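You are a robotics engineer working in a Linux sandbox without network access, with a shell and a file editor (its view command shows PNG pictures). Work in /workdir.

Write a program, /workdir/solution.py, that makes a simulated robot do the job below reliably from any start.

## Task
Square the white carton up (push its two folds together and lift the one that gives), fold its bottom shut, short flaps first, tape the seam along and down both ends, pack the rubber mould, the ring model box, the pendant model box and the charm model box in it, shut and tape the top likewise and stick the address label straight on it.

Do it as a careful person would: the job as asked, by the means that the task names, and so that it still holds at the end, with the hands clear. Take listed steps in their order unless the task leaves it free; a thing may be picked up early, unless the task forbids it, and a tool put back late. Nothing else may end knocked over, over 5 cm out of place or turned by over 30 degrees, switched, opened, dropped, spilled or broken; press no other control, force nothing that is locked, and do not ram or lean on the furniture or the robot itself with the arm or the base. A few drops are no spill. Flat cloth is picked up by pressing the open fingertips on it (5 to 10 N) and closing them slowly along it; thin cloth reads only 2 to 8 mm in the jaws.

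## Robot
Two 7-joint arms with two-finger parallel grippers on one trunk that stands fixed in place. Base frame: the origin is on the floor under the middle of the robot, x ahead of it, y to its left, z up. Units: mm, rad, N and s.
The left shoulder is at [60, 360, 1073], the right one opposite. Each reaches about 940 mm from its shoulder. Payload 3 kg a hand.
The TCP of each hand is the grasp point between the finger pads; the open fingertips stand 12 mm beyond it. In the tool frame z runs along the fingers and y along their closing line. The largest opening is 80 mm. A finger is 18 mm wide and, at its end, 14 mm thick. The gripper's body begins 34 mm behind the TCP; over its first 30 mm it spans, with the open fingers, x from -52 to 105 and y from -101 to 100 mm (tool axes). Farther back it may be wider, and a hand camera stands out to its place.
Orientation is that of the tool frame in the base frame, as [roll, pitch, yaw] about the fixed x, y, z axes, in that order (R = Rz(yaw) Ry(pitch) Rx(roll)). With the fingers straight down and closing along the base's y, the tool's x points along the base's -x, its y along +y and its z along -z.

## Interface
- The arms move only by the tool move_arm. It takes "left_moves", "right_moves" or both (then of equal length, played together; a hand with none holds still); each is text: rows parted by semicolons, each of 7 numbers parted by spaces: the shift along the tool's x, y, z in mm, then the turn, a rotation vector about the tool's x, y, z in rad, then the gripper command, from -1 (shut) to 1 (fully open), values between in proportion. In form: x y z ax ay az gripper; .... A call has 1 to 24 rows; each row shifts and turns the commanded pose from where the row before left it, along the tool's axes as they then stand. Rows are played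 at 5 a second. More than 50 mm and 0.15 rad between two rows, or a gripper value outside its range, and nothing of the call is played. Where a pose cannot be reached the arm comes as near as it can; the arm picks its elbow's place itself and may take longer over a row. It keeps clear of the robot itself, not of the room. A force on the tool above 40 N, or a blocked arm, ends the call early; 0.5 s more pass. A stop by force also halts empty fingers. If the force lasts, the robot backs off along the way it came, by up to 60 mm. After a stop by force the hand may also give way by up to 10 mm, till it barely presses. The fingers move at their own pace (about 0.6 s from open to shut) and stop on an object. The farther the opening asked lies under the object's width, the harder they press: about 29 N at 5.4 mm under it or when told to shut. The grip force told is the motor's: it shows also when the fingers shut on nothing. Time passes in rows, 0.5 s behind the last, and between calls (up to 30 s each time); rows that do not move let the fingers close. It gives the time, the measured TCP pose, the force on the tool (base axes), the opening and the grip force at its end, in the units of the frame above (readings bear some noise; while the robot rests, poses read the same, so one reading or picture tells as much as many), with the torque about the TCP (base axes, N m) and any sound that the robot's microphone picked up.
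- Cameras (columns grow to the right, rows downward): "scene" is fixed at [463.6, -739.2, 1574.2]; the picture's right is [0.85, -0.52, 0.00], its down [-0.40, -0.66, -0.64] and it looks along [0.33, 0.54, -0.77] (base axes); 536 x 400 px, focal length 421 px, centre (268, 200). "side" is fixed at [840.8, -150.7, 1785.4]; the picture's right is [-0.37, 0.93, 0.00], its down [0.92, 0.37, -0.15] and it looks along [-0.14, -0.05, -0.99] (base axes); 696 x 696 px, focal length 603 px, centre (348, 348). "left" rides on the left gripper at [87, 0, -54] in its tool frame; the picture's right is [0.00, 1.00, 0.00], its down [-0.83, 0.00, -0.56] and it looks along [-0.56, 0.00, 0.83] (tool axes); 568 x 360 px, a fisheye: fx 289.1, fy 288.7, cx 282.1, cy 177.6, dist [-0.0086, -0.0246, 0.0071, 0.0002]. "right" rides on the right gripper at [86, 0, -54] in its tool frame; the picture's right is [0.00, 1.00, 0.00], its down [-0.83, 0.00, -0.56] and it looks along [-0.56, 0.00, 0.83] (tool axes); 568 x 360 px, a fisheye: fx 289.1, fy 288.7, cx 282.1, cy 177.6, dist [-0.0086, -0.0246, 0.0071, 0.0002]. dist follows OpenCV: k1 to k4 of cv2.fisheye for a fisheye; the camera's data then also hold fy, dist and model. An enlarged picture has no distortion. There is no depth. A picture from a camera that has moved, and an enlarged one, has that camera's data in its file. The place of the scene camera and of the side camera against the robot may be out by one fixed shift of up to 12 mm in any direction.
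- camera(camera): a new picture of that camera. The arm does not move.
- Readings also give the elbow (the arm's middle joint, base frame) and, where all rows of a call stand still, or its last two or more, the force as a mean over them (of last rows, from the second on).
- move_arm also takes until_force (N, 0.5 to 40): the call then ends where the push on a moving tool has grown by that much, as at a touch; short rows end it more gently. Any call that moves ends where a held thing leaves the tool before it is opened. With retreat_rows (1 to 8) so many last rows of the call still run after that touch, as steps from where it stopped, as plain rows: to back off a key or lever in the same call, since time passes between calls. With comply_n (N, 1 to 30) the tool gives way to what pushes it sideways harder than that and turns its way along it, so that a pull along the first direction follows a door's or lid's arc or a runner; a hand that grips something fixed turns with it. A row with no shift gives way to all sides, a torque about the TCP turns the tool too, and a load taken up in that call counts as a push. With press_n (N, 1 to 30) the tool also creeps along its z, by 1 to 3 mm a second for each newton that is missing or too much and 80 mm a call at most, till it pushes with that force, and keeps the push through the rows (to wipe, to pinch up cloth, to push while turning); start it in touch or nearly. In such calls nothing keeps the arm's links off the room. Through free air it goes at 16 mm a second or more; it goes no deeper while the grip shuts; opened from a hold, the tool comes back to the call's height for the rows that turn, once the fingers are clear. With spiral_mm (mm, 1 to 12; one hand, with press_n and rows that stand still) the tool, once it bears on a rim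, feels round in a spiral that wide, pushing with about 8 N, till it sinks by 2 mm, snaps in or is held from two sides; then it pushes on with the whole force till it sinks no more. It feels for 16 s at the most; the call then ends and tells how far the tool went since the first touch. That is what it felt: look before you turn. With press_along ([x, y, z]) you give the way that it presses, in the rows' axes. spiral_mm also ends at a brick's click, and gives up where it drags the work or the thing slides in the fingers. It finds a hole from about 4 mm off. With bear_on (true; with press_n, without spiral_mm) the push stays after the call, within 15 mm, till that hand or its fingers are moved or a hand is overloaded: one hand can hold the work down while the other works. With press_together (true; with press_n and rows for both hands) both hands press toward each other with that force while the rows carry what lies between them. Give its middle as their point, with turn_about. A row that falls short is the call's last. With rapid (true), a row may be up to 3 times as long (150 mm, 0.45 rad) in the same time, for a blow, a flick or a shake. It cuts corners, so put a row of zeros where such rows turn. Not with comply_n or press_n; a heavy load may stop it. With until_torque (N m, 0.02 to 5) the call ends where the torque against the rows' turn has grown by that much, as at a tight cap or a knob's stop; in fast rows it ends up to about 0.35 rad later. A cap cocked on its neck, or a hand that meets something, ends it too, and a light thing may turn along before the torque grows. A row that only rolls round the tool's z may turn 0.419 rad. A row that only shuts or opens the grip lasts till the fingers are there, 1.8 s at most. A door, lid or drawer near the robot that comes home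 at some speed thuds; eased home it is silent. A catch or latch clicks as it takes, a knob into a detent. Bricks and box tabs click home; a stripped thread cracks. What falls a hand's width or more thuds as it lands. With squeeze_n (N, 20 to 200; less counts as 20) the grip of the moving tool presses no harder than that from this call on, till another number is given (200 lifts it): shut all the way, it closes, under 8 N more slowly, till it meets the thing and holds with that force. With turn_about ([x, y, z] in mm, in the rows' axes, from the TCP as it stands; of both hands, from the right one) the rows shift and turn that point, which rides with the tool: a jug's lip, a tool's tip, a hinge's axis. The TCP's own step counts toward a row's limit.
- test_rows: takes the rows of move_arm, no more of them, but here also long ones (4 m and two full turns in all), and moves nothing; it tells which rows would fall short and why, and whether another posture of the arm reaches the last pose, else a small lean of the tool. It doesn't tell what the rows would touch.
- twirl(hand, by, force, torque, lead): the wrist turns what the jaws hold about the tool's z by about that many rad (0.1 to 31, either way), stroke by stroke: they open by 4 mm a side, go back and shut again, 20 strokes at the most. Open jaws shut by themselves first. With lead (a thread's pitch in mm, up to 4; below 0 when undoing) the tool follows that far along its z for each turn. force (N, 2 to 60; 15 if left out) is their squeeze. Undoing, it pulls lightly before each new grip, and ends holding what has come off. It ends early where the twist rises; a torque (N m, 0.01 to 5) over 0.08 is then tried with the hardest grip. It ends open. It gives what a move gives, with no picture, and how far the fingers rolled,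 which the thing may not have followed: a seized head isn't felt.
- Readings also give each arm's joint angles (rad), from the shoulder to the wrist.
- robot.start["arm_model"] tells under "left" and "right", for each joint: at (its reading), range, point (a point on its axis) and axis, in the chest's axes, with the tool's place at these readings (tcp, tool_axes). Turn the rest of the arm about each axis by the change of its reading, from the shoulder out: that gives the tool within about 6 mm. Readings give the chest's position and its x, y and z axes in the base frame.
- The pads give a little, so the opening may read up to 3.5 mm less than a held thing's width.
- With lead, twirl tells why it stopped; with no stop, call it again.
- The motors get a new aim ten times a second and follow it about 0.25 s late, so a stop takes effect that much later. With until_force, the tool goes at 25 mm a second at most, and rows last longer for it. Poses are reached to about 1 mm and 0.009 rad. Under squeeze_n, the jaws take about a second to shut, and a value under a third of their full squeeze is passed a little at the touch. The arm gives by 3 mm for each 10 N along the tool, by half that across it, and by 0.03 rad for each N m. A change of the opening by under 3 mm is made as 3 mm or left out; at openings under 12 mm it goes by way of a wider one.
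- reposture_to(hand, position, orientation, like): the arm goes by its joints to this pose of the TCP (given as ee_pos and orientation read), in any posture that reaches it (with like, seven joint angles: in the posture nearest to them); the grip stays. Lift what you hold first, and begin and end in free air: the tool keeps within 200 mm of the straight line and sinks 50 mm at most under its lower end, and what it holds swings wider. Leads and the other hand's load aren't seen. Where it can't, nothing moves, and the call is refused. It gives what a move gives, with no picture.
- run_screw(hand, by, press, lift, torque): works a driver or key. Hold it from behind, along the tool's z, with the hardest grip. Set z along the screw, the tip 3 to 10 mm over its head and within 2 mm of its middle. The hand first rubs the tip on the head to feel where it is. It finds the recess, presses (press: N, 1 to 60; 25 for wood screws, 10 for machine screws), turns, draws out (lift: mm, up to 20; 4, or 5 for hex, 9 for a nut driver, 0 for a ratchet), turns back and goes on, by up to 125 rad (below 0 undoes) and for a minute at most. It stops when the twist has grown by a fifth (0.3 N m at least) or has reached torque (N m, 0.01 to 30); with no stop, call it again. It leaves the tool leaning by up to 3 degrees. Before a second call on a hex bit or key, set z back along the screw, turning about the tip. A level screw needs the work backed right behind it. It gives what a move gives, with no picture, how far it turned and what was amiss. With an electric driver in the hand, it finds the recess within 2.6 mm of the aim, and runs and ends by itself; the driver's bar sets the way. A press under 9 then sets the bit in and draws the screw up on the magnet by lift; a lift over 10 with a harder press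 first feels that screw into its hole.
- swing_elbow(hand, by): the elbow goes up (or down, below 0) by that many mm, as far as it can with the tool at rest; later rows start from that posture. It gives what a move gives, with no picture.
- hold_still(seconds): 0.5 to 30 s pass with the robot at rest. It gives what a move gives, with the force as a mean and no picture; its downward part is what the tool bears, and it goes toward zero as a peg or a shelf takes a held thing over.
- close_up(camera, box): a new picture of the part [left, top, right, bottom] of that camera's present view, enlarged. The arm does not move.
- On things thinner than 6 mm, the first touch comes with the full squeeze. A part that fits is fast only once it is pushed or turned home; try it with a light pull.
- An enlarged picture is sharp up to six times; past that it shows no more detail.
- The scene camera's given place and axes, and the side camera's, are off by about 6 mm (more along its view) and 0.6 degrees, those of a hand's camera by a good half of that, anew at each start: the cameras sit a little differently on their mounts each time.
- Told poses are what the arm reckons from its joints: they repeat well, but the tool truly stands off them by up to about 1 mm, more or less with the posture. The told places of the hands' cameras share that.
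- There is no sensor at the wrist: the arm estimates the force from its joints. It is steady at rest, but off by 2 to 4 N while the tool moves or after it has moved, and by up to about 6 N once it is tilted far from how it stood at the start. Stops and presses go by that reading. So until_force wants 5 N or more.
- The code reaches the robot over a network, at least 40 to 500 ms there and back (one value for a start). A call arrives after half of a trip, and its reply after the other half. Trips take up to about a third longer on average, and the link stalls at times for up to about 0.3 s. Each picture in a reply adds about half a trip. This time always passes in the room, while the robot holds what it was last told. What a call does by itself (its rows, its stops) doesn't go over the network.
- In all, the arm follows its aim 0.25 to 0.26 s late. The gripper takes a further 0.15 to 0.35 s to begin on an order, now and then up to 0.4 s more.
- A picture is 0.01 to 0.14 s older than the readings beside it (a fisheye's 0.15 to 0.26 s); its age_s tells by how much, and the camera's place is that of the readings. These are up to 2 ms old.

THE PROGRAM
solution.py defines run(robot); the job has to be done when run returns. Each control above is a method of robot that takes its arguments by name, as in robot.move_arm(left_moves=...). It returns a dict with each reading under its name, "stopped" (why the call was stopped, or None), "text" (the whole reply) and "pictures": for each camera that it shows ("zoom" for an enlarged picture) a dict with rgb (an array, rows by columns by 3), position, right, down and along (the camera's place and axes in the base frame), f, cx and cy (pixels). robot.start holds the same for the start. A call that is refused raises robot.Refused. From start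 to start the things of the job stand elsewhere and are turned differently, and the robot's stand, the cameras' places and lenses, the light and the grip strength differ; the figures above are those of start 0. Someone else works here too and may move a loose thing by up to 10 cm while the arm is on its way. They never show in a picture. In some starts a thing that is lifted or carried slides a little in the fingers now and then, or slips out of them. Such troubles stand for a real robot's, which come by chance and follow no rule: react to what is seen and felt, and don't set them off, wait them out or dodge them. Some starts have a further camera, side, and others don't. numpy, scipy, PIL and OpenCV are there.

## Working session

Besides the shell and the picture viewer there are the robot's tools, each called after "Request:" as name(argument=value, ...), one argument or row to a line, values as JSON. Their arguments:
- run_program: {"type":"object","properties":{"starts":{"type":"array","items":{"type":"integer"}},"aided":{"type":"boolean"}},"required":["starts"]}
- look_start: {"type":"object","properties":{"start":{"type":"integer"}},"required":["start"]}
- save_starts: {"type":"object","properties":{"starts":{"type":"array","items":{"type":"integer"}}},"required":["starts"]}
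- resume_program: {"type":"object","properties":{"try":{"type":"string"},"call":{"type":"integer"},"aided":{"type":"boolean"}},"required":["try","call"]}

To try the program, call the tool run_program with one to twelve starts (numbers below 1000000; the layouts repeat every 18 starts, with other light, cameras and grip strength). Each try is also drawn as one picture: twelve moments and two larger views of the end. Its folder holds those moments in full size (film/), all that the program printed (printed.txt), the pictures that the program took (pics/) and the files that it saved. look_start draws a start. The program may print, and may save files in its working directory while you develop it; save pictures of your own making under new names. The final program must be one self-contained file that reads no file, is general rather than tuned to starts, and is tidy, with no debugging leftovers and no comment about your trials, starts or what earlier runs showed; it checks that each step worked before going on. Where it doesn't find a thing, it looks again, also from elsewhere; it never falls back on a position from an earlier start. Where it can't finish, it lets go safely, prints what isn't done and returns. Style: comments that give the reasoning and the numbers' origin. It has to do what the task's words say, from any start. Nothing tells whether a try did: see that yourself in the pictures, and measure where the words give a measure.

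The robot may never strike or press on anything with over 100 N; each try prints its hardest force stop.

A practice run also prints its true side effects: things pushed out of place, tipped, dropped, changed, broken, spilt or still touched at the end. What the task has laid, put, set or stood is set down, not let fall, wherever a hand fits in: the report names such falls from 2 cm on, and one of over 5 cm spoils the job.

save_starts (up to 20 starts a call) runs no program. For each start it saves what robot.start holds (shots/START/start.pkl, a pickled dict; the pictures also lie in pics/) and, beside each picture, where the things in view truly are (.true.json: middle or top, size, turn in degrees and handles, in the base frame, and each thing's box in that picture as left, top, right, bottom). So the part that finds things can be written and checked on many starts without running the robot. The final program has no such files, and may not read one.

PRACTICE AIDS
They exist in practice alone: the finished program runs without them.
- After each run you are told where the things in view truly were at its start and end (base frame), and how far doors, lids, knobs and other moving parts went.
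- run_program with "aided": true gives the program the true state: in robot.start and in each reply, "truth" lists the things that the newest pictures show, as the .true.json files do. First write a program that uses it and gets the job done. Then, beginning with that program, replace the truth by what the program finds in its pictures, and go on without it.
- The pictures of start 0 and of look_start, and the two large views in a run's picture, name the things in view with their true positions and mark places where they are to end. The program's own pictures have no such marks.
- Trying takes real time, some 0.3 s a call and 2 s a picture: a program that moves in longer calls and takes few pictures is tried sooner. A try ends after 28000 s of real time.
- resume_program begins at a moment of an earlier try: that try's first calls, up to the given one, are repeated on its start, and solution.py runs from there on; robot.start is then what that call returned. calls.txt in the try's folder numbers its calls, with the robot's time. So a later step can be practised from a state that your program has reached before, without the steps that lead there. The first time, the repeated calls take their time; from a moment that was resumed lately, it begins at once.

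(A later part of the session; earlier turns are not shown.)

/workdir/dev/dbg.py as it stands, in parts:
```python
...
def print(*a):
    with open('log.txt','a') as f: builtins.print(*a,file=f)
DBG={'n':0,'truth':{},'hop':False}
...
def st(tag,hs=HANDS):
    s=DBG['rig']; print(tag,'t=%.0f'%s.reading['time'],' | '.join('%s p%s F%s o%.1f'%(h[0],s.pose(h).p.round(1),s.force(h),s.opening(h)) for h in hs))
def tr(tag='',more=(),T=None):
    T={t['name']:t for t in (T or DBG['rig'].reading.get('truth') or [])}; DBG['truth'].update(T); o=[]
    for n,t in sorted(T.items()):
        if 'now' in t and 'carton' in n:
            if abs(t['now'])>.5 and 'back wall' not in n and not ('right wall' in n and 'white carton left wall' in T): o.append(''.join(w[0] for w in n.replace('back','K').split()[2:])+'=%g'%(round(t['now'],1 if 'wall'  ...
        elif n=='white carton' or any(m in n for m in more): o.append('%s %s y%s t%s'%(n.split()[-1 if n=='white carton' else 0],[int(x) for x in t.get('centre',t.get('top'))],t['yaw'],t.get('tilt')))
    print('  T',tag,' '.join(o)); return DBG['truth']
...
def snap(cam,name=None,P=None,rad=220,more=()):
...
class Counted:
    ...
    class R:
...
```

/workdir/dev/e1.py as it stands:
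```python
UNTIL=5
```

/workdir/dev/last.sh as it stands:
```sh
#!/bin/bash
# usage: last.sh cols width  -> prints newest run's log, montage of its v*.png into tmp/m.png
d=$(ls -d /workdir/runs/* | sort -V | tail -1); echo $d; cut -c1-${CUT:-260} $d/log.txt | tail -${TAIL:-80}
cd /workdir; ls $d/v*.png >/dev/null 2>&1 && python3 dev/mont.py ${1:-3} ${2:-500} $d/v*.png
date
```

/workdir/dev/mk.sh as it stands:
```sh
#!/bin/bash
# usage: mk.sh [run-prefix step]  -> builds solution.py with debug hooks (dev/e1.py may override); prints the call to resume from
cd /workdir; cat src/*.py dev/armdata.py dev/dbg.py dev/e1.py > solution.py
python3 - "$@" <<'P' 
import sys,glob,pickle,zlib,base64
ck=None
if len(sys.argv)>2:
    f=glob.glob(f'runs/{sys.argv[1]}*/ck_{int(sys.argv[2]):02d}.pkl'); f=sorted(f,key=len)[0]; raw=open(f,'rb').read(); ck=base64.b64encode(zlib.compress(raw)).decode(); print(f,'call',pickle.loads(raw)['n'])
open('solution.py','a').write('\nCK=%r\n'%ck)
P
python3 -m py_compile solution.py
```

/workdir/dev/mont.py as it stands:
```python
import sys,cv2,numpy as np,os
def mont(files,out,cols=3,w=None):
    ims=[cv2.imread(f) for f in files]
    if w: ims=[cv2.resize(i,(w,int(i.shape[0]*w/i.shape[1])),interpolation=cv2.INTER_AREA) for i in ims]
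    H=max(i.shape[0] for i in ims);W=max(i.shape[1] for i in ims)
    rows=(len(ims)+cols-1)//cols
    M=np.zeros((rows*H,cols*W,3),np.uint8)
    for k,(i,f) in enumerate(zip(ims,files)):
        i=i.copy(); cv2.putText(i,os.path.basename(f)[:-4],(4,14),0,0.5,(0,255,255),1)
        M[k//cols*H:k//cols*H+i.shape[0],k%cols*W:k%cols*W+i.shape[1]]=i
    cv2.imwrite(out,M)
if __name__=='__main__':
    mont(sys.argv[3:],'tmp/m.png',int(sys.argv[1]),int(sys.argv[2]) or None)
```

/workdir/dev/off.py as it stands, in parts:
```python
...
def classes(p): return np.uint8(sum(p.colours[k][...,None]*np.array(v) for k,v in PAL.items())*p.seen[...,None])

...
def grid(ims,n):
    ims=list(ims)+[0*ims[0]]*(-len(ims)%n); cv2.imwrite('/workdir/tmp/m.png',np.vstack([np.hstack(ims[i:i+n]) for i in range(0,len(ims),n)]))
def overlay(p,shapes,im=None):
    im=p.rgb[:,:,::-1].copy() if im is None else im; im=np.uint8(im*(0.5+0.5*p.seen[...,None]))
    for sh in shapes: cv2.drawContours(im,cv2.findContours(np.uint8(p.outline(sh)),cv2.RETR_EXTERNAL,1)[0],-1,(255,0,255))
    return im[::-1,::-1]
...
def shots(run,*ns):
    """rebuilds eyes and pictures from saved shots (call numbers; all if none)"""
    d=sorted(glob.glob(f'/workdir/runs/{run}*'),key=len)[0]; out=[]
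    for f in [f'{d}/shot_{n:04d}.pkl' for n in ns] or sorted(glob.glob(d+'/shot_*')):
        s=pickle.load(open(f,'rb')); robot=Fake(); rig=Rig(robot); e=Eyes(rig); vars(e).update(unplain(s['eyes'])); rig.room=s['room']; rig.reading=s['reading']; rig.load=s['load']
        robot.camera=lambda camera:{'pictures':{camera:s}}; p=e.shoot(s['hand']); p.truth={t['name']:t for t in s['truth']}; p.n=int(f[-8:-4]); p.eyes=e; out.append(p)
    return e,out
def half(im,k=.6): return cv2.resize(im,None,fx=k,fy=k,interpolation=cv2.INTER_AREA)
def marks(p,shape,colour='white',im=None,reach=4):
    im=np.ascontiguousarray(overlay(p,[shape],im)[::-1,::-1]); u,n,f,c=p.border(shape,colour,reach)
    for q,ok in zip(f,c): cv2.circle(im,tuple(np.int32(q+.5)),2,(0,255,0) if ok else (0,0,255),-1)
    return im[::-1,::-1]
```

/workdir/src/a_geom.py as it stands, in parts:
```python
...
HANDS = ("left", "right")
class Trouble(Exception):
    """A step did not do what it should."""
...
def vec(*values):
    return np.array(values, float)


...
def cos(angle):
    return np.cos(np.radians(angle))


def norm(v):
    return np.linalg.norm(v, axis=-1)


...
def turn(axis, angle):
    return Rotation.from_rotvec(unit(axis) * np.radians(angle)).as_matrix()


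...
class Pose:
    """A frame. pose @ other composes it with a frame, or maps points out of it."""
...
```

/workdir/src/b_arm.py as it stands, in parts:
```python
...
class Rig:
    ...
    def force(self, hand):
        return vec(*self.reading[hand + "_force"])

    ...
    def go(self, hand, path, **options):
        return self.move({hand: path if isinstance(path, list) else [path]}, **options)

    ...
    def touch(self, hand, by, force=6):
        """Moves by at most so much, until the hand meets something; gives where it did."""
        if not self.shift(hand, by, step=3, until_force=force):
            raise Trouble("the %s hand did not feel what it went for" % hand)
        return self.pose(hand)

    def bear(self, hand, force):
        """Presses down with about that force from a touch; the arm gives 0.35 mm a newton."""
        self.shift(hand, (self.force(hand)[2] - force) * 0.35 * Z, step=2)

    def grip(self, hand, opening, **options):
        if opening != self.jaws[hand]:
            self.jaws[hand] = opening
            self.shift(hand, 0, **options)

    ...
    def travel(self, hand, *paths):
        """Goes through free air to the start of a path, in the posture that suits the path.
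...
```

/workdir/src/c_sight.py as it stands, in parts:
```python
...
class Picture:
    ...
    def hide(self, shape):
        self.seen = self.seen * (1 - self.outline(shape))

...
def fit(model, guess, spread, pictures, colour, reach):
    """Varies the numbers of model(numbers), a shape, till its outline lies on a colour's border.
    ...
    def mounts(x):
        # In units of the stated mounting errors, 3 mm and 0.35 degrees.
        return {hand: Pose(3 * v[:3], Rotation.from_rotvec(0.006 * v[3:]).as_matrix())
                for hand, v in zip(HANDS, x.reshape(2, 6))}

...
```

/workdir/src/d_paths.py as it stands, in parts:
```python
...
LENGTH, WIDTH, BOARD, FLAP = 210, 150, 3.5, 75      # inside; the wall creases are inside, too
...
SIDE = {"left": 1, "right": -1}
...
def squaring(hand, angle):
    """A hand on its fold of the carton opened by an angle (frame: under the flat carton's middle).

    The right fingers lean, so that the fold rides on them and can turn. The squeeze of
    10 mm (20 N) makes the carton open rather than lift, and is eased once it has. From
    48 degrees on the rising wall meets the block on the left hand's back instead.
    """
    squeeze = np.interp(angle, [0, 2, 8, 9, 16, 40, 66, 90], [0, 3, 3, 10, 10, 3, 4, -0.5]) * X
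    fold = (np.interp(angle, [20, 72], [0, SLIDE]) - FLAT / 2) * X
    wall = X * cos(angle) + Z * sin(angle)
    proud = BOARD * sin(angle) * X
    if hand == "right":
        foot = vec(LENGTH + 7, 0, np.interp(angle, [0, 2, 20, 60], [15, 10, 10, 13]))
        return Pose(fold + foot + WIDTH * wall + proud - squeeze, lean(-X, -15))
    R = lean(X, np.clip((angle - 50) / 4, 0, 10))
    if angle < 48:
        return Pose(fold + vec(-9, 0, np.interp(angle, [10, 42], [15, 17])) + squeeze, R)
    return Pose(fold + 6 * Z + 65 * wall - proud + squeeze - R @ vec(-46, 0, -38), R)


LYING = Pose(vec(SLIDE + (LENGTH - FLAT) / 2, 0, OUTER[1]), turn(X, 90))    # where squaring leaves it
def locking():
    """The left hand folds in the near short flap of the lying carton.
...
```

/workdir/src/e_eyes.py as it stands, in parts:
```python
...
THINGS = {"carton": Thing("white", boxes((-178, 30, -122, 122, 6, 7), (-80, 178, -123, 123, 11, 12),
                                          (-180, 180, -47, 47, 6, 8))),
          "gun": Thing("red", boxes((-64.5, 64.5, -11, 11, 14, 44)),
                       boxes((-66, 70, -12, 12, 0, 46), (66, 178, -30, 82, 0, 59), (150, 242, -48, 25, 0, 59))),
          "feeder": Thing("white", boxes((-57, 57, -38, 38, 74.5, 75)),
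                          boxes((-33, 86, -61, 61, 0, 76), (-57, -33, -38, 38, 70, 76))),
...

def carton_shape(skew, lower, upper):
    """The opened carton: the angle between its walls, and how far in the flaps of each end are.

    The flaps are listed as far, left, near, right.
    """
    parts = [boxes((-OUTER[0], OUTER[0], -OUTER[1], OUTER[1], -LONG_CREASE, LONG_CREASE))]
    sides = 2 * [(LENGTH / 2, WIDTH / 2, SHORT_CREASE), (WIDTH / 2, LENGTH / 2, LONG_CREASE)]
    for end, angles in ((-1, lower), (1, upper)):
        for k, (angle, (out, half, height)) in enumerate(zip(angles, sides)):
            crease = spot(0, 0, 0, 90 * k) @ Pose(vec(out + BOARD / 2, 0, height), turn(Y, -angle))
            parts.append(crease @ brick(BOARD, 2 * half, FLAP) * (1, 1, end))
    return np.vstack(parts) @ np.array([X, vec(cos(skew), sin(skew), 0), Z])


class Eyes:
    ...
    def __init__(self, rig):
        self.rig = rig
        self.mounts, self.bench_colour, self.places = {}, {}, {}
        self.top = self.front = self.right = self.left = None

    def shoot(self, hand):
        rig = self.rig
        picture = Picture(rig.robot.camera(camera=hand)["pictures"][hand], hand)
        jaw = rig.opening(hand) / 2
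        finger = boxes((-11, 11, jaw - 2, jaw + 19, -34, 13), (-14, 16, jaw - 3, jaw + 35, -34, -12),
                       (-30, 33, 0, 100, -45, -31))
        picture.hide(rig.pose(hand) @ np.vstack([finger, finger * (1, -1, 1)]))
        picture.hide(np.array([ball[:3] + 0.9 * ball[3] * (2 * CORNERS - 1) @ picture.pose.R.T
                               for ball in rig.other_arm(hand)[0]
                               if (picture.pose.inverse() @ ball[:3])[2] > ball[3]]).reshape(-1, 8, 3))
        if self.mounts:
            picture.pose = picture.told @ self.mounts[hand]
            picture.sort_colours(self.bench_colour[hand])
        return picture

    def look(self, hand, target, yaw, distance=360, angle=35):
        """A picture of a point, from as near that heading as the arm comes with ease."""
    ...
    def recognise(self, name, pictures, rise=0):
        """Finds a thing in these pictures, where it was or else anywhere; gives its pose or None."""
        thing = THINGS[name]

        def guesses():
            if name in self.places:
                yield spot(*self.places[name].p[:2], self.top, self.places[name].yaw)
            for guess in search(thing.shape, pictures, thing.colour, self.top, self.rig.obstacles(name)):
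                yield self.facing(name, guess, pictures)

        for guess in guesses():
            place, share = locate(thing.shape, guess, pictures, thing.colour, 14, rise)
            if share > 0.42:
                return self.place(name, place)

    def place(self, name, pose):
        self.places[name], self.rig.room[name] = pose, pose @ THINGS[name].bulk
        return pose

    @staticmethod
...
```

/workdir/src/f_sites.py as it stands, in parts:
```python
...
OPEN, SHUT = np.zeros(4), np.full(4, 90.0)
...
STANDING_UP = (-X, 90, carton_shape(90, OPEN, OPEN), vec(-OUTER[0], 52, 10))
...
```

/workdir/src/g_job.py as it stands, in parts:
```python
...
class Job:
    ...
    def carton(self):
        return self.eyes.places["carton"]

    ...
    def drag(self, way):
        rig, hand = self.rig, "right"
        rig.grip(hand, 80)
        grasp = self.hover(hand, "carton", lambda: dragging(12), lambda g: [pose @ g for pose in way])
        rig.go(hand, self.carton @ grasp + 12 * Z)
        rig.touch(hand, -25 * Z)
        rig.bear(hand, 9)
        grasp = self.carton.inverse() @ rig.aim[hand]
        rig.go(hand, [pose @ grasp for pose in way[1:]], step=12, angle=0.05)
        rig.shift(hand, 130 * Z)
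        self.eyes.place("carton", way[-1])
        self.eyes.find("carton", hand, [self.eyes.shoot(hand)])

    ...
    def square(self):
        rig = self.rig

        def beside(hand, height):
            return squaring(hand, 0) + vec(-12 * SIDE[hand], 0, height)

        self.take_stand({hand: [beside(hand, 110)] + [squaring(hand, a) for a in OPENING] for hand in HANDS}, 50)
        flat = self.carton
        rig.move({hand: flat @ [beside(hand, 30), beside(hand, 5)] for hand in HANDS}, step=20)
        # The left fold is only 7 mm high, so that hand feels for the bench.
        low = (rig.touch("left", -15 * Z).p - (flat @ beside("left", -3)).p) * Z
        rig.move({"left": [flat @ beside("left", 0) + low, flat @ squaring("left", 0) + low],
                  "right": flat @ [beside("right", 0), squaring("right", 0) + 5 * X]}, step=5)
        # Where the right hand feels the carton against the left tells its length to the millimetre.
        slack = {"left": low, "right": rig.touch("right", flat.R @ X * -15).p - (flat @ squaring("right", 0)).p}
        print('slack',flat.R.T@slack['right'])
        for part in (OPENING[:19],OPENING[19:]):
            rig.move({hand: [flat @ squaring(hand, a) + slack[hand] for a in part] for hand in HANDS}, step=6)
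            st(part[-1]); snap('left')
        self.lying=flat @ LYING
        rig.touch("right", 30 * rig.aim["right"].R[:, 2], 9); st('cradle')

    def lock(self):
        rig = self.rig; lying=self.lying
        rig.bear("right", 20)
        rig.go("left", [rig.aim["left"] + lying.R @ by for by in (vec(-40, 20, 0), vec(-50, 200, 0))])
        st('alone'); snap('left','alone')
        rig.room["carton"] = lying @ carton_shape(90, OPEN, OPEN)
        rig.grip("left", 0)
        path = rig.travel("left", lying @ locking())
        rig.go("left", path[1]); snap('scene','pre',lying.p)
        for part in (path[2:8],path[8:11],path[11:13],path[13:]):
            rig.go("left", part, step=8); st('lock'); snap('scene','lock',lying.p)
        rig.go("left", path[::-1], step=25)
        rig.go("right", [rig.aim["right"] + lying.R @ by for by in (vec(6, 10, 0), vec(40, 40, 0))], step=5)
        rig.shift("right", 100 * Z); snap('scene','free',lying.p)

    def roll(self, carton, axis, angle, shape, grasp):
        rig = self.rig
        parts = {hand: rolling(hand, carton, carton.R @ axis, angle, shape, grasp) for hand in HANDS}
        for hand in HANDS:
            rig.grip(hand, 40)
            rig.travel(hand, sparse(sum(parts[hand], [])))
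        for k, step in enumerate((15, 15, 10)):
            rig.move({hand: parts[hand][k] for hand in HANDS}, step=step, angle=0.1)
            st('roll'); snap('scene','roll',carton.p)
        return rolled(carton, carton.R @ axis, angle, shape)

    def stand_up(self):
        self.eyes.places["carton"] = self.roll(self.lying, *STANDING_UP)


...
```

Request:
resume_program(
  try="053_start0",
  call=74,
  aided=true,
)

```text
start 0: the program ran to its end; ended at 134 s after 17 calls; force stops 1, the hardest at 40 N; side effects: pc carton right is still touched; pc carton left is still touched; picture: runs/057_start0/film.png
truly, at the start (base frame, mm): white carton middle [691.0, -287.0, 742.0], turned -70.0 degrees; rubber mould middle [670.0, 6.0, 750.0], turned 47.0 degrees; white carton inside top [652.0, -302.0, 818.0], turned -70.0 degrees; ring model box middle [591.0, -114.0, 758.0], turned 56.0 degrees; pendant model box middle [572.0, 30.0, 755.0], turned -119.0 degrees; charm model box middle [727.0, 161.0, 755.0], turned -25.0 degrees; address label middle [805.0, -32.0, 815.0], turned -98.0 degrees; white carton left bottom flap middle [604.0, -287.0, 748.0], turned to 0.0 degrees (shut 90.0, open 0.0); white carton front bottom flap middle [610.0, -317.0, 742.0], turned to 0.0 degrees (shut 90.0, open 0.0); white carton left wall middle [681.0, -259.0, 748.0], turned to 2.0 degrees (shut 90.0, open 0.0); white carton back bottom flap middle [662.0, -458.0, 751.0], turned to 0.0 degrees (shut 90.0, open 0.0); label feeder middle [831.0, -36.0, 777.0], turned -98.0 degrees; white carton left top flap middle [758.0, -230.0, 748.0], turned to 0.0 degrees (shut 90.0, open 0.0); white carton back wall middle [743.0, -428.0, 751.0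], turned to 178.0 degrees (shut 90.0, open 0.0); white carton front top flap middle [772.0, -257.0, 742.0], turned to 0.0 degrees (shut 90.0, open 0.0); covering rubber slab middle [725.0, 500.0, 745.0], turned -90.0 degrees
truly, at the end (base frame, mm): white carton middle [600.0, -211.0, 742.0], turned -97.0 degrees; rubber mould middle [670.0, 6.0, 750.0], turned 47.0 degrees; white carton inside top [558.0, -206.0, 819.0], turned -97.0 degrees; ring model box middle [582.0, 171.0, 758.0], turned 57.0 degrees; pendant model box middle [572.0, 30.0, 755.0], turned -119.0 degrees; charm model box middle [727.0, 161.0, 755.0], turned -25.0 degrees; address label middle [805.0, -32.0, 815.0], turned -98.0 degrees; white carton left wall middle [607.0, -153.0, 803.0], turned to 49.8 degrees (shut 90.0, open 0.0); white carton right wall middle [581.0, -365.0, 802.0], turned to 49.8 degrees (shut 90.0, open 0.0); white carton left bottom flap middle [525.0, -143.0, 803.0], turned to -0.0 degrees (shut 90.0, open 0.0); white carton left top flap middle [689.0, -163.0, 803.0], turned to -0.0 degrees (shut 90.0, open 0.0); white carton back wall middle [588.0, -306.0, 861.0], turned to 130.3 degrees (shut 90.0, open 0.0); white carton right bottom flap middle [500.0, -355.0, 801.0], turned to -0.0 degrees (shut 90.0, open 0.0); white carton right top flap middle [663.0, -374.0, 801.0], turned to -0.0 degrees (shut 90.0, open 0.0); white carton back bottom flap middle [503.0, -296.0, 861.0], turned to -0.0 degrees (shut 90.0, open 0.0); white carton front bottom flap middle [514.0, -201.0, 743.0], turned to 0.1 degrees (shut 90.0, open 0.0)
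truly, parts that move: white carton left bottom flap turns from 90 (shut) to 0 (open) degrees: 0 at the start, 0 to 0 on the way, -0 at the end; white carton front bottom flap turns from 90 (shut) to 0 (open) degrees: 0 at the start, 0 to 0.1 on the way, 0.1 at the end; white carton left wall turns from 90 (shut) to 0 (open) degrees: 2 at the start, 2 to 49.8 on the way, 49.8 at the end; white carton back bottom flap turns from 90 (shut) to 0 (open) degrees: 0 at the start, 0 to 0 on the way, -0 at the end; white carton left top flap turns from 90 (shut) to 0 (open) degrees: 0 at the start, 0 to 0 on the way, -0 at the end; white carton back wall turns from 90 (shut) to 0 (open) degrees: 178 at the start, 130.3 to 178 on the way, 130.3 at the end; white carton front top flap turns from 90 (shut) to 0 (open) degrees: 0 at the start, 0 to 0 on the way, 0 at the end; white carton right wall turns from 90 (shut) to 0 (open) degrees: 2 at the start, 2 to 49.8 on the way, 49.8 at the end
```

```bash
cd /workdir && CUT=170 dev/last.sh 5 300
```

```text
/workdir/runs/057_start0
== 2 square the carton up #74 t=109
  see carton #83 [ 594.3 -238.6  739.5] -97.3 moved 3.5 1.1  
slack [-1.01 -0.65  0.2 ]
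   STOP stopped in row 5 (left hand): the force on the tool passed its limit at 40 N (the readings are from after the stop); the commanded pose is now the mea
#89 Traceback (most recent call last):
    t=time.time(); print('==',i,name,'#%d'%robot.n,'t=%.0f'%job.rig.reading['time']); step()
    rig.move({hand: [flat @ squaring(hand, a) + slack[hand] for a in part] for hand in HANDS}, step=6)
    raise Trouble(stop or "the %s arm did not reach its pose" % short[0])
<run_path>.Trouble: stopped in row 5 (left hand): the force on the tool passed its limit at 40 N (the readings are from after the stop); the commanded pose is now the mea

fail t=134 l p[613.4 -96.1 754.5] F[ 1.4  2.  -0.5] o51.2 | r p[ 570.6 -420.   866.5] F[-1.3 -1.9  1.6] o50.2
  T v01_fail carton [600, -211, 742] y-97.0 t0 lw=49.8
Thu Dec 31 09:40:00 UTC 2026
```

View /workdir/tmp/m.png

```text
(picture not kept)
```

```bash
cd /workdir && export OMP_NUM_THREADS=1 && python3 - <<'E'
p='src/d_paths.py'; s=open(p).read()
s=s.replace("fold + vec(-9, 0, 13.5) + squeeze","fold + vec(-9, 0, np.interp(angle, [10, 42], [15, 17])) + squeeze").replace("fold + 6 * Z + 62 * wall","fold + 6 * Z + 65 * wall")
open(p,'w').write(s)
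p='src/g_job.py'; s=open(p).read()
s=s.replace('beside("left", -2)','beside("left", -3)').replace("beside(hand, 6)]","beside(hand, 5)]")
open(p,'w').write(s)
E
dev/mk.sh 053 2
```

```text
runs/053_start0/ck_02.pkl call 74
```

Request:
resume_program(
  try="053_start0",
  call=74,
  aided=true,
)

```text
start 0: the program ran to its end; ended at 133 s after 17 calls; force stops 1, the hardest at 40 N; side effects: pc carton right is still touched; pc carton left is still touched; picture: runs/058_start0/film.png
truly, at the start (base frame, mm): white carton middle [691.0, -287.0, 742.0], turned -70.0 degrees; rubber mould middle [670.0, 6.0, 750.0], turned 47.0 degrees; white carton inside top [652.0, -302.0, 818.0], turned -70.0 degrees; ring model box middle [591.0, -114.0, 758.0], turned 56.0 degrees; pendant model box middle [572.0, 30.0, 755.0], turned -119.0 degrees; charm model box middle [727.0, 161.0, 755.0], turned -25.0 degrees; address label middle [805.0, -32.0, 815.0], turned -98.0 degrees; white carton left bottom flap middle [604.0, -287.0, 748.0], turned to 0.0 degrees (shut 90.0, open 0.0); white carton front bottom flap middle [610.0, -317.0, 742.0], turned to 0.0 degrees (shut 90.0, open 0.0); white carton left wall middle [681.0, -259.0, 748.0], turned to 2.0 degrees (shut 90.0, open 0.0); white carton back bottom flap middle [662.0, -458.0, 751.0], turned to 0.0 degrees (shut 90.0, open 0.0); label feeder middle [831.0, -36.0, 777.0], turned -98.0 degrees; white carton left top flap middle [758.0, -230.0, 748.0], turned to 0.0 degrees (shut 90.0, open 0.0); white carton back wall middle [743.0, -428.0, 751.0], turned to 178.0 degrees (shut 90.0, open 0.0); white carton front top flap middle [772.0, -257.0, 742.0], turned to 0.0 degrees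 (shut 90.0, open 0.0); covering rubber slab middle [725.0, 500.0, 745.0], turned -90.0 degrees
truly, at the end (base frame, mm): white carton middle [600.0, -212.0, 742.0], turned -97.0 degrees; rubber mould middle [670.0, 6.0, 750.0], turned 47.0 degrees; white carton inside top [558.0, -207.0, 819.0], turned -97.0 degrees; ring model box middle [582.0, 171.0, 758.0], turned 57.0 degrees; pendant model box middle [572.0, 30.0, 755.0], turned -119.0 degrees; charm model box middle [727.0, 161.0, 755.0], turned -25.0 degrees; address label middle [805.0, -32.0, 815.0], turned -98.0 degrees; white carton left wall middle [607.0, -153.0, 803.0], turned to 50.6 degrees (shut 90.0, open 0.0); white carton right wall middle [581.0, -365.0, 801.0], turned to 50.6 degrees (shut 90.0, open 0.0); white carton left bottom flap middle [525.0, -143.0, 803.0], turned to 0.0 degrees (shut 90.0, open 0.0); white carton left top flap middle [689.0, -164.0, 803.0], turned to 0.0 degrees (shut 90.0, open 0.0); white carton back wall middle [588.0, -306.0, 862.0], turned to 129.4 degrees (shut 90.0, open 0.0); white carton right bottom flap middle [499.0, -354.0, 801.0], turned to -0.0 degrees (shut 90.0, open 0.0); white carton right top flap middle [662.0, -375.0, 801.0], turned to -0.0 degrees (shut 90.0, open 0.0); white carton back bottom flap middle [502.0, -295.0, 862.0], turned to 0.0 degrees (shut 90.0, open 0.0); white carton back top flap middle [674.0, -317.0, 862.0], turned to 0.0 degrees (shut 90.0, open 0.0)
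truly, parts that move: white carton left bottom flap turns from 90 (shut) to 0 (open) degrees: 0 at the start, 0 to 0 on the way, 0 at the end; white carton front bottom flap turns from 90 (shut) to 0 (open) degrees: 0 at the start, 0 to 0 on the way, 0 at the end; white carton left wall turns from 90 (shut) to 0 (open) degrees: 2 at the start, 2 to 50.6 on the way, 50.6 at the end; white carton back bottom flap turns from 90 (shut) to 0 (open) degrees: 0 at the start, 0 to 0 on the way, 0 at the end; white carton left top flap turns from 90 (shut) to 0 (open) degrees: 0 at the start, 0 to 0 on the way, 0 at the end; white carton back wall turns from 90 (shut) to 0 (open) degrees: 178 at the start, 129.4 to 178 on the way, 129.4 at the end; white carton front top flap turns from 90 (shut) to 0 (open) degrees: 0 at the start, 0 to 0 on the way, 0 at the end; white carton right wall turns from 90 (shut) to 0 (open) degrees: 2 at the start, 2 to 50.6 on the way, 50.6 at the end
```

```bash
cd /workdir && CUT=170 dev/last.sh 5 300
```

```text
/workdir/runs/058_start0
== 2 square the carton up #74 t=109
  see carton #83 [ 594.2 -238.6  739.5] -97.3 moved 3.6 1.1  
slack [-0.05  0.05  0.2 ]
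   STOP stopped in row 6 (left hand): the force on the tool passed its limit at 40 N (the readings are from after the stop); the commanded pose is now the mea
#89 Traceback (most recent call last):
    t=time.time(); print('==',i,name,'#%d'%robot.n,'t=%.0f'%job.rig.reading['time']); step()
    rig.move({hand: [flat @ squaring(hand, a) + slack[hand] for a in part] for hand in HANDS}, step=6)
    raise Trouble(stop or "the %s arm did not reach its pose" % short[0])
<run_path>.Trouble: stopped in row 6 (left hand): the force on the tool passed its limit at 40 N (the readings are from after the stop); the commanded pose is now the mea

fail t=133 l p[614.1 -96.9 756.1] F[0.7 2.1 1.3] o51.1 | r p[ 570.8 -419.5  866.9] F[-1.1 -2.5  0.1] o50.0
  T v01_fail carton [600, -212, 742] y-97.0 t0 lw=50.5
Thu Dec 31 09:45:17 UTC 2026
```

```bash
cd /workdir && export OMP_NUM_THREADS=1 && python3 - <<'E'
p='src/d_paths.py'; s=open(p).read()
s=s.replace("np.interp(angle, [10, 42], [15, 17])","np.interp(angle, [36, 42, 48], [15, 16, 20])").replace("fold + 6 * Z + 65 * wall","fold + (5 + angle / 15) * Z + 67 * wall").replace("if angle < 48:","if angle < 54:")
s=s.replace('''From
    48 degrees on the rising wall meets the block on the left hand's back instead.''','''From
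    54 degrees on the wall bears on the block on the left hand's back instead; that hand
    rises a little faster than the wall, which would else wedge under it.''')
open(p,'w').write(s)
p='src/g_job.py'; s=open(p).read()
s=s.replace("for hand in HANDS}, step=6)","for hand in HANDS}, step=4)")
open(p,'w').write(s)
E
dev/mk.sh 053 2
```

```text
runs/053_start0/ck_02.pkl call 74
```

Request:
resume_program(
  try="053_start0",
  call=74,
  aided=true,
)

```text
start 0: the program ran to its end; ended at 197 s after 66 calls; force stops 0; side effects: none; picture: runs/059_start0/film.png
truly, at the start (base frame, mm): white carton middle [691.0, -287.0, 742.0], turned -70.0 degrees; rubber mould middle [670.0, 6.0, 750.0], turned 47.0 degrees; white carton inside top [652.0, -302.0, 818.0], turned -70.0 degrees; ring model box middle [591.0, -114.0, 758.0], turned 56.0 degrees; pendant model box middle [572.0, 30.0, 755.0], turned -119.0 degrees; charm model box middle [727.0, 161.0, 755.0], turned -25.0 degrees; address label middle [805.0, -32.0, 815.0], turned -98.0 degrees; white carton left bottom flap middle [604.0, -287.0, 748.0], turned to 0.0 degrees (shut 90.0, open 0.0); white carton front bottom flap middle [610.0, -317.0, 742.0], turned to 0.0 degrees (shut 90.0, open 0.0); white carton left wall middle [681.0, -259.0, 748.0], turned to 2.0 degrees (shut 90.0, open 0.0); white carton back bottom flap middle [662.0, -458.0, 751.0], turned to 0.0 degrees (shut 90.0, open 0.0); label feeder middle [831.0, -36.0, 777.0], turned -98.0 degrees; white carton left top flap middle [758.0, -230.0, 748.0], turned to 0.0 degrees (shut 90.0, open 0.0); white carton back wall middle [743.0, -428.0, 751.0], turned to 178.0 degrees (shut 90.0, open 0.0); white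 carton front top flap middle [772.0, -257.0, 742.0], turned to 0.0 degrees (shut 90.0, open 0.0); covering rubber slab middle [725.0, 500.0, 745.0], turned -90.0 degrees
truly, at the end (base frame, mm): rubber mould middle [670.0, 6.0, 750.0], turned 47.0 degrees; white carton inside top [569.0, -134.0, 818.0], turned -102.0 degrees; ring model box middle [582.0, 171.0, 758.0], turned 57.0 degrees; pendant model box middle [572.0, 30.0, 755.0], turned -119.0 degrees; charm model box middle [727.0, 161.0, 755.0], turned -25.0 degrees; address label middle [805.0, -32.0, 815.0], turned -98.0 degrees; white carton left top flap middle [698.0, -127.0, 767.0], turned to 0.0 degrees (shut 90.0, open 0.0); white carton left wall middle [617.0, -110.0, 767.0], turned to 16.8 degrees (shut 90.0, open 0.0); white carton back top flap middle [665.0, -302.0, 789.0], turned to 0.0 degrees (shut 90.0, open 0.0); white carton right top flap middle [654.0, -334.0, 764.0], turned to -0.0 degrees (shut 90.0, open 0.0); white carton back wall middle [580.0, -284.0, 789.0], turned to 163.2 degrees (shut 90.0, open 0.0); white carton left bottom flap middle [536.0, -93.0, 767.0], turned to 0.0 degrees (shut 90.0, open 0.0); white carton front top flap middle [694.0, -161.0, 742.0], turned to 0.0 degrees (shut 90.0, open 0.0); label feeder middle [831.0, -36.0, 777.0], turned -98.0 degrees; white carton back bottom flap middle [496.0, -266.0, 789.0], turned to 0.0 degrees (shut 90.0, open 0.0); white carton right bottom flap middle [492.0, -299.0, 764.0], turned to -0.0 degrees (shut 90.0, open 0.0)
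truly, parts that move: white carton left bottom flap turns from 90 (shut) to 0 (open) degrees: 0 at the start, 0 to 0 on the way, 0 at the end; white carton front bottom flap turns from 90 (shut) to 0 (open) degrees: 0 at the start, 0 to 0 on the way, 0 at the end; white carton left wall turns from 90 (shut) to 0 (open) degrees: 2 at the start, 2 to 83.2 on the way, 16.8 at the end; white carton back bottom flap turns from 90 (shut) to 0 (open) degrees: 0 at the start, 0 to 0 on the way, 0 at the end; white carton left top flap turns from 90 (shut) to 0 (open) degrees: 0 at the start, 0 to 0 on the way, 0 at the end; white carton back wall turns from 90 (shut) to 0 (open) degrees: 178 at the start, 96.8 to 178 on the way, 163.2 at the end; white carton front top flap turns from 90 (shut) to 0 (open) degrees: 0 at the start, 0 to 0 on the way, 0 at the end; white carton right wall turns from 90 (shut) to 0 (open) degrees: 2 at the start, 2 to 83.2 on the way, 16.8 at the end
```

```bash
cd /workdir && CUT=170 dev/last.sh 5 300
```

```text
/workdir/runs/059_start0
== 2 square the carton up #74 t=109
  see carton #83 [ 594.2 -238.8  739.5] -97.3 moved 3.5 1.1  
slack [-0.26  0.68  0.1 ]
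66 t=136 l p[ 612.5 -111.2  771. ] F[2.8 9.7 2.8] o51.1 | r p[ 571.6 -409.5  888.7] F[-2.  -8.7  1.4] o50.0
  T  carton [600, -223, 746] y-98.0 t2 lw=58.2
90 t=140 l p[615.1 -93.5 775.9] F[ 1.  10.6  5.3] o51.1 | r p[ 578.4 -362.5  901.8] F[-2.  -9.8  1.6] o50.0
  T  carton [599, -232, 742] y-98.0 t0 lw=83.2
cradle t=141 l p[615.7 -92.5 775.9] F[ 1.2  4.4 -0.4] o51.1 | r p[ 577.8 -364.3  900.5] F[-0.4 -4.1  1.5] o50.2
== 3 lock #93 t=141
alone t=144 l p[621.8 -45.1 976.3] F[ 0.4  0.3 -0.5] o51.1 | r p[ 578.9 -362.7  894.1] F[ 0.3 -0.7  0.5] o50.0
  T v01_alone lw=30.9
  T v02_pre lw=30.9
lock t=157 l p[ 511.9 -134.   838.9] F[-0.2 -0.6 -2.7] o0.0 | r p[ 578.7 -363.1  893.9] F[-1.1  0.2 -1. ] o50.0
  T v03_lock lw=30.9
lock t=158 l p[ 524.2 -152.8  839.7] F[ 0.5  0.3 -0.7] o0.0 | r p[ 578.7 -363.   893.9] F[-0.3  1.  -0.8] o50.0
  T v04_lock lw=30.9
lock t=160 l p[ 535.4 -159.8  839.3] F[-0.1 -0.8 -1.7] o0.0 | r p[ 578.6 -363.2  893.9] F[-0.4  0.5 -0.8] o50.0
  T v05_lock lw=30.9
lock t=161 l p[ 548.  -163.6  839.3] F[ 0.2 -0.5 -1.2] o0.0 | r p[ 578.8 -363.   893.9] F[-0.2  0.7 -0.9] o50.0
  T v06_lock lw=30.7
  T v07_free lw=30.7
== 4 stand the carton on its top #121 t=170
roll t=188 l p[ 599.  -125.4  871.4] F[ 0.3 -0.5 -1.4] o40.0 | r p[ 568.  -356.9  871.8] F[ 5.7  4.3 -0.1] o40.0
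  T v08_roll lw=30.7
roll t=193 l p[ 659.9 -133.2  874.2] F[ 0.3 -0.5 -1.8] o40.0 | r p[ 630.3 -365.6  873.6] F[7.5 3.4 0.9] o40.0
  T v09_roll lw=16.2
roll t=197 l p[ 666.7  -85.1 1002.7] F[ 0.  -0.1 -1. ] o40.0 | r p[ 623.8 -413.7 1002.3] F[ 6.8  4.6 -3. ] o40.0
  T v10_roll lw=16.8
DONE #140 t=197
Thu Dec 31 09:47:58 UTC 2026
```

```bash
cd /workdir && export OMP_NUM_THREADS=1 && python3 - <<'E'
p='src/d_paths.py'; s=open(p).read()
s=s.replace("[0, 3, 3, 10, 10, 3, 4, -0.5]","[0, 3, 3, 10, 10, 3, 5, 3]").replace("(5 + angle / 15) * Z + 67 * wall","8 * Z + 66 * wall")
open(p,'w').write(s)
p='src/b_arm.py'; s=open(p).read()
a=s.index('    def bear('); b=s.index('    def grip(')
s=s[:a]+'''    def bear(self, hand, force, along=-Z, most=20):
        """Presses on, by so many mm at most, till the push has grown by about that force.

        The arm gives 0.35 mm or more for each newton, so these steps don't overshoot.
        """
        start, idle = self.aim[hand].p, self.force(hand)
        while norm(self.aim[hand].p - start) < most:
            missing = force + (self.force(hand) - idle) @ along
            if missing < 0.2 * force:
                return
            self.shift(hand, 0.35 * missing * along, step=2.5)
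        raise Trouble("the %s hand found nothing to bear on" % hand)

'''+s[b:]
open(p,'w').write(s)

p='src/e_eyes.py'; s=open(p).read()
s=s.replace('''def carton_shape(skew, lower, upper):
    """The opened carton: the angle between its walls, and how far in the flaps of each end are.
''','''def carton_shape(lower, upper, skew=90):
    """The opened carton: how far in the flaps of each end are, and the angle between its walls.
''')
s=s.replace('''        self.top = self.front = self.right = self.left = None
''','''        self.top = self.front = self.right = self.left = None
        self.lower = self.upper = self.skew = None      # of the carton, once it is opened
''')
s=s.replace('''        if self.mounts:
            picture.pose = picture.told @ self.mounts[hand]
''','''        if self.mounts:
            picture.pose = picture.told @ self.mounts[hand]
            picture.hide(rig.room["leaflet"])       # white things have no outline before it
''')
s=s.replace('''        thing = THINGS[name]

        def guesses():''','''        if name == "carton" and self.skew:
            return self.measure_carton(pictures)
        thing = THINGS[name]

        def guesses():''')
s=s.replace('''        self.places[name], self.rig.room[name] = pose, pose @ THINGS[name].bulk
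        return pose
''','''        opened = name == "carton" and self.skew
        bulk = carton_shape(self.lower, self.upper, self.skew) if opened else THINGS[name].bulk
        self.places[name], self.rig.room[name] = pose, pose @ bulk
        return pose

    def measure_carton(self, pictures):
        """Fits the opened carton's pose, skew and upper flaps, from where it was or near there."""
        was = self.places["carton"]

        def pose(numbers):
            return Pose(was.p + vec(*numbers[:2], 0), turn(Z, numbers[2]) @ was.R)

        def model(numbers):
            return pose(numbers) @ carton_shape(self.lower, numbers[4:], numbers[3])

        spread = vec(12, 12, 6, 8, *np.where(self.upper < 89, 15, 0))
        for shift in sorted(np.mgrid[-90:91:45, -90:91:45].reshape(2, -1).T, key=norm):
            numbers, share = fit(model, vec(*shift, 0, self.skew, *self.upper), spread, pictures, "white", 30)
            self.info=(round(share,2),numbers[3:].round())
            if share > 0.6:
                self.skew, self.upper = numbers[3], numbers[4:]
                return self.place("carton", pose(numbers))
''')
open(p,'w').write(s)
p='src/f_sites.py'; s=open(p).read()
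s=s.replace("carton_shape(90, ","carton_shape(")
open(p,'w').write(s)
p='tmp/p1.py'; s=open(p).read()
s=s.replace("carton_shape(90,","carton_shape(")
open(p,'w').write(s)

p='src/g_job.py'; s=open(p).read()
a=s.index("        self.lying=flat @ LYING"); b=s.index("    def roll(")
s=s[:a]+'''        rig.bear("right", 22, rig.aim["right"].R[:, 2], 40); st('cradle'); snap('left')
        self.eyes.lower, self.eyes.upper, self.eyes.skew = OPEN, OPEN, 90
        lying = self.eyes.place("carton", flat @ LYING)
        rig.go("left", [rig.aim["left"] + lying.R @ by for by in (vec(-15, 0, 0), vec(-40, 20, 0))], step=8)
        rig.shift("left", 180 * Z)

    def lock(self):
        rig, eyes = self.rig, self.eyes
        for _ in range(3):
            eyes.recognise("carton", [eyes.look("left", self.carton.p, self.carton.yaw + 55, 380, 45)]); tr('',T=DBG['last']); st('')
            if abs(eyes.skew - 90) < 1.5:
                break
            rig.shift("right", -WIDTH * cos(eyes.skew) * self.carton.R[:, 0], step=3)
        lying = self.carton
        rig.grip("left", 0)
        path = rig.travel("left", lying @ locking())
        rig.go("left", path[1]); snap('left','pre')
        for part in (path[2:8],path[8:11],path[11:13],path[13:]):
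            rig.go("left", part, step=6); st('lock'); snap('left','lock')
        rig.go("left", path[::-1], step=25)
        rig.go("right", [rig.aim["right"] + lying.R @ by for by in (vec(6, 10, 0), vec(40, 40, 0))], step=5)
        rig.shift("right", 100 * Z)
        eyes.upper = vec(0, 0, 52, 0)
        eyes.recognise("carton", [eyes.look("left", self.carton.p, self.carton.yaw + 55, 380, 45)]); tr('',T=DBG['last'])

'''+s[b:]
s=s.replace('''        self.eyes.places["carton"] = self.roll(self.lying, *STANDING_UP)
''','''        self.eyes.place("carton", self.roll(self.carton, *STANDING_UP))
        self.eyes.recognise("carton", [self.eyes.look(hand, self.carton.p, -SIDE[hand] * 50) for hand in HANDS]); tr('',T=DBG['last'])
''')
s=s.replace('''        rig.go(hand, self.carton @ grasp + 12 * Z)
        rig.touch(hand, -25 * Z)
        rig.bear(hand, 9)
''','''        rig.go(hand, self.carton @ grasp + 4 * Z, step=15)
        rig.bear(hand, 10)
''')
open(p,'w').write(s)
E
dev/mk.sh 053 2
```

```text
runs/053_start0/ck_02.pkl call 74
```

Request:
resume_program(
  try="053_start0",
  call=74,
  aided=true,
)

```text
start 0: the program ran to its end; ended at 242 s after 80 calls; force stops 0; side effects: none; picture: runs/060_start0/film.png
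truly, at the start (base frame, mm): white carton middle [691.0, -287.0, 742.0], turned -70.0 degrees; rubber mould middle [670.0, 6.0, 750.0], turned 47.0 degrees; white carton inside top [652.0, -302.0, 818.0], turned -70.0 degrees; ring model box middle [591.0, -114.0, 758.0], turned 56.0 degrees; pendant model box middle [572.0, 30.0, 755.0], turned -119.0 degrees; charm model box middle [727.0, 161.0, 755.0], turned -25.0 degrees; address label middle [805.0, -32.0, 815.0], turned -98.0 degrees; white carton left bottom flap middle [604.0, -287.0, 748.0], turned to 0.0 degrees (shut 90.0, open 0.0); white carton front bottom flap middle [610.0, -317.0, 742.0], turned to 0.0 degrees (shut 90.0, open 0.0); white carton left wall middle [681.0, -259.0, 748.0], turned to 2.0 degrees (shut 90.0, open 0.0); white carton back bottom flap middle [662.0, -458.0, 751.0], turned to 0.0 degrees (shut 90.0, open 0.0); label feeder middle [831.0, -36.0, 777.0], turned -98.0 degrees; white carton left top flap middle [758.0, -230.0, 748.0], turned to 0.0 degrees (shut 90.0, open 0.0); white carton back wall middle [743.0, -428.0, 751.0], turned to 178.0 degrees (shut 90.0, open 0.0); white carton front top flap middle [772.0, -257.0, 742.0], turned to 0.0 degrees (shut 90.0, open 0.0); covering rubber slab middle [725.0, 500.0, 745.0], turned -90.0 degrees
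truly, at the end (base frame, mm): white carton middle [534.0, -198.0, 864.0], turned -96.0 degrees; rubber mould middle [670.0, 6.0, 750.0], turned 47.0 degrees; white carton inside top [610.0, -206.0, 906.0], turned -96.0 degrees; ring model box middle [582.0, 171.0, 758.0], turned 57.0 degrees; pendant model box middle [572.0, 30.0, 755.0], turned -119.0 degrees; charm model box middle [727.0, 161.0, 755.0], turned -25.0 degrees; address label middle [805.0, -32.0, 815.0], turned -98.0 degrees; white carton right bottom flap middle [596.0, -327.0, 946.0], turned to 0.1 degrees (shut 90.0, open 0.0); white carton front bottom flap middle [532.0, -198.0, 950.0], turned to -3.0 degrees (shut 90.0, open 0.0); white carton left bottom flap middle [614.0, -131.0, 942.0], turned to 26.6 degrees (shut 90.0, open 0.0); white carton back bottom flap middle [682.0, -243.0, 950.0], turned to -1.2 degrees (shut 90.0, open 0.0); white carton right wall middle [596.0, -327.0, 864.0], turned to 78.6 degrees (shut 90.0, open 0.0); white carton left wall middle [619.0, -114.0, 864.0], turned to 78.6 degrees (shut 90.0, open 0.0); white carton back wall middle [681.0, -243.0, 864.0], turned to 101.4 degrees (shut 90.0, open 0.0); white carton right top flap middle [596.0, -327.0, 782.0], turned to -0.0 degrees (shut 90.0, open 0.0); white carton front top flap middle [535.0, -198.0, 778.0], turned to 1.3 degrees (shut 90.0, open 0.0)
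truly, parts that move: white carton left bottom flap turns from 90 (shut) to 0 (open) degrees: 0 at the start, 0 to 53.1 on the way, 26.6 at the end; white carton front bottom flap turns from 90 (shut) to 0 (open) degrees: 0 at the start, -3 to 0 on the way, -3 at the end; white carton left wall turns from 90 (shut) to 0 (open) degrees: 2 at the start, 2 to 98.1 on the way, 78.6 at the end; white carton back bottom flap turns from 90 (shut) to 0 (open) degrees: 0 at the start, -7.4 to 0 on the way, -1.2 at the end; white carton left top flap turns from 90 (shut) to 0 (open) degrees: 0 at the start, 0 to 0 on the way, 0 at the end; white carton back wall turns from 90 (shut) to 0 (open) degrees: 178 at the start, 81.9 to 178 on the way, 101.4 at the end; white carton front top flap turns from 90 (shut) to 0 (open) degrees: 0 at the start, 0 to 1.3 on the way, 1.3 at the end; white carton right wall turns from 90 (shut) to 0 (open) degrees: 2 at the start, 2 to 98.1 on the way, 78.6 at the end
```

```bash
cd /workdir && CUT=170 dev/last.sh 4 380
```

```text
/workdir/runs/060_start0
== 2 square the carton up #74 t=109
  see carton #83 [ 594.3 -238.6  739.5] -97.3 moved 3.5 1.1  
slack [-0.43  0.16 -0.1 ]
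66 t=136 l p[ 612.6 -111.6  770.1] F[ 0.2 12.1  6.4] o51.1 | r p[ 571.6 -408.3  889.1] F[ -1.9 -10.4   1.3] o50.0
  T  carton [599, -226, 744] y-98.0 t1 lw=61
90 t=140 l p[612.6 -99.7 768.5] F[0.8 4.2 1.4] o51.1 | r p[ 578.8 -354.9  902.1] F[-0.2 -4.5  1.6] o50.0
  T  carton [594, -260, 742] y-97.0 t0 lw=97.1
cradle t=144 l p[612.4 -99.2 768. ] F[ 0.8  2.9 -1.7] o51.1 | r p[ 579.  -358.4  888.7] F[-3.8  0.  20.8] o50.8
  T  carton [593, -260, 742] y-97.0 t0 lw=97.3
== 3 lock #99 t=149
  see carton #103 None  (np.float64(0.05), array([ 65., -51.,  -0.,  -0.,  44.])) 
  T  carton [594, -260, 742] y-97.0 t0 lw=97.9
 t=153 l p[ 468.5 -128.8 1063.9] F[ 1.1 -0.7  1. ] o51.1 | r p[ 579.7 -357.2  888.5] F[-0.6  0.8 20. ] o50.4
  T v01_pre lw=98.1
lock t=185 l p[ 509.7 -131.5  842.3] F[-5.   5.8  2.2] o0.0 | r p[ 580.1 -359.3  888.7] F[ 0.6 -3.5 19.7] o50.0
  T v02_lock lbf=21 lw=97.5
lock t=186 l p[ 519.8 -151.7  842.1] F[-7.7  4.1  3.7] o0.0 | r p[ 580.6 -359.8  888.7] F[ 2.7 -3.6 20.1] o50.0
  T v03_lock Kbf=-5 lbf=45 lw=97.6
lock t=188 l p[ 533.8 -157.5  840.7] F[-3.4  6.7  0.8] o0.0 | r p[ 579.3 -362.7  881. ] F[ 2.6 -6.6  4.4] o50.6
  T v04_lock Kbf=-6 lbf=52 lw=97.6
lock t=189 l p[ 545.4 -159.5  841. ] F[-4.8  9.7  0.4] o0.0 | r p[ 579.5 -364.   881. ] F[ 4.2 -8.7  4.6] o50.9
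  T v05_lock Kbf=-7 lbf=53 lw=98
  see carton #126 [ 606.4 -230.6  818. ] -96.2 moved 17.8 1.1 (np.float64(0.83), array([80., 26., -5., 52., -6.])) 
  T  carton [607, -216, 743] y-97.0 t1 Kbf=-1 fbf=-3 lbf=27 lw=78.7
== 4 stand the carton on its top #126 t=204
roll t=222 l p[ 611.6 -108.1  871.7] F[ 0.2 10.8  0.2] o40.0 | r p[ 584.8 -351.   871.4] F[ 2.8 -7.9  0.4] o40.0
  T v06_roll carton [608, -207, 743] y-96.0 t1 Kbf=-1 fbf=-2 lbf=27 lw=80
roll t=227 l p[ 672.3 -116.5  874. ] F[-0.3  7.2 -1.2] o40.0 | r p[ 645.8 -356.8  874. ] F[ 4.6 -4.   1.7] o40.0
  T v07_roll carton [531, -221, 865] y-96.0 t90 Kbf=-1 lbf=27 lw=89.2
roll t=231 l p[ 676.5  -72.  1003.1] F[-1.  -0.8 -2.2] o40.0 | r p[ 640.1 -401.  1002.6] F[6.3 3.3 1.2] o40.0
  T v08_roll carton [534, -198, 864] y-96.0 t90 Kbf=-1 fbf=-3 lbf=27 lw=78.6
  see carton #154 None  (np.float64(0.01), array([81., 26., -5., 52., -6.])) 
  T  carton [534, -198, 864] y-96.0 t90 Kbf=-1 fbf=-3 ftf=1 lbf=27 lw=78.6
DONE #154 t=242
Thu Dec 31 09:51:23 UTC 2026
```

```bash
cd /workdir && export OMP_NUM_THREADS=1 && cat > tmp/q.py <<'E'
exec(open('/workdir/dev/off.py').read())
e,P=shots('060'); P=P[2:]; print([p.n for p in P]); ims=[]
for p in P: ims.append(half(marks(p,p.eyes.rig.room['carton'],reach=30),.47))
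for p in P: ims.append(half(overlay(p,[],classes(p)),.47))
grid(ims,4)
E
python3 tmp/q.py
```

```text
[103, 126, 150, 154]
```

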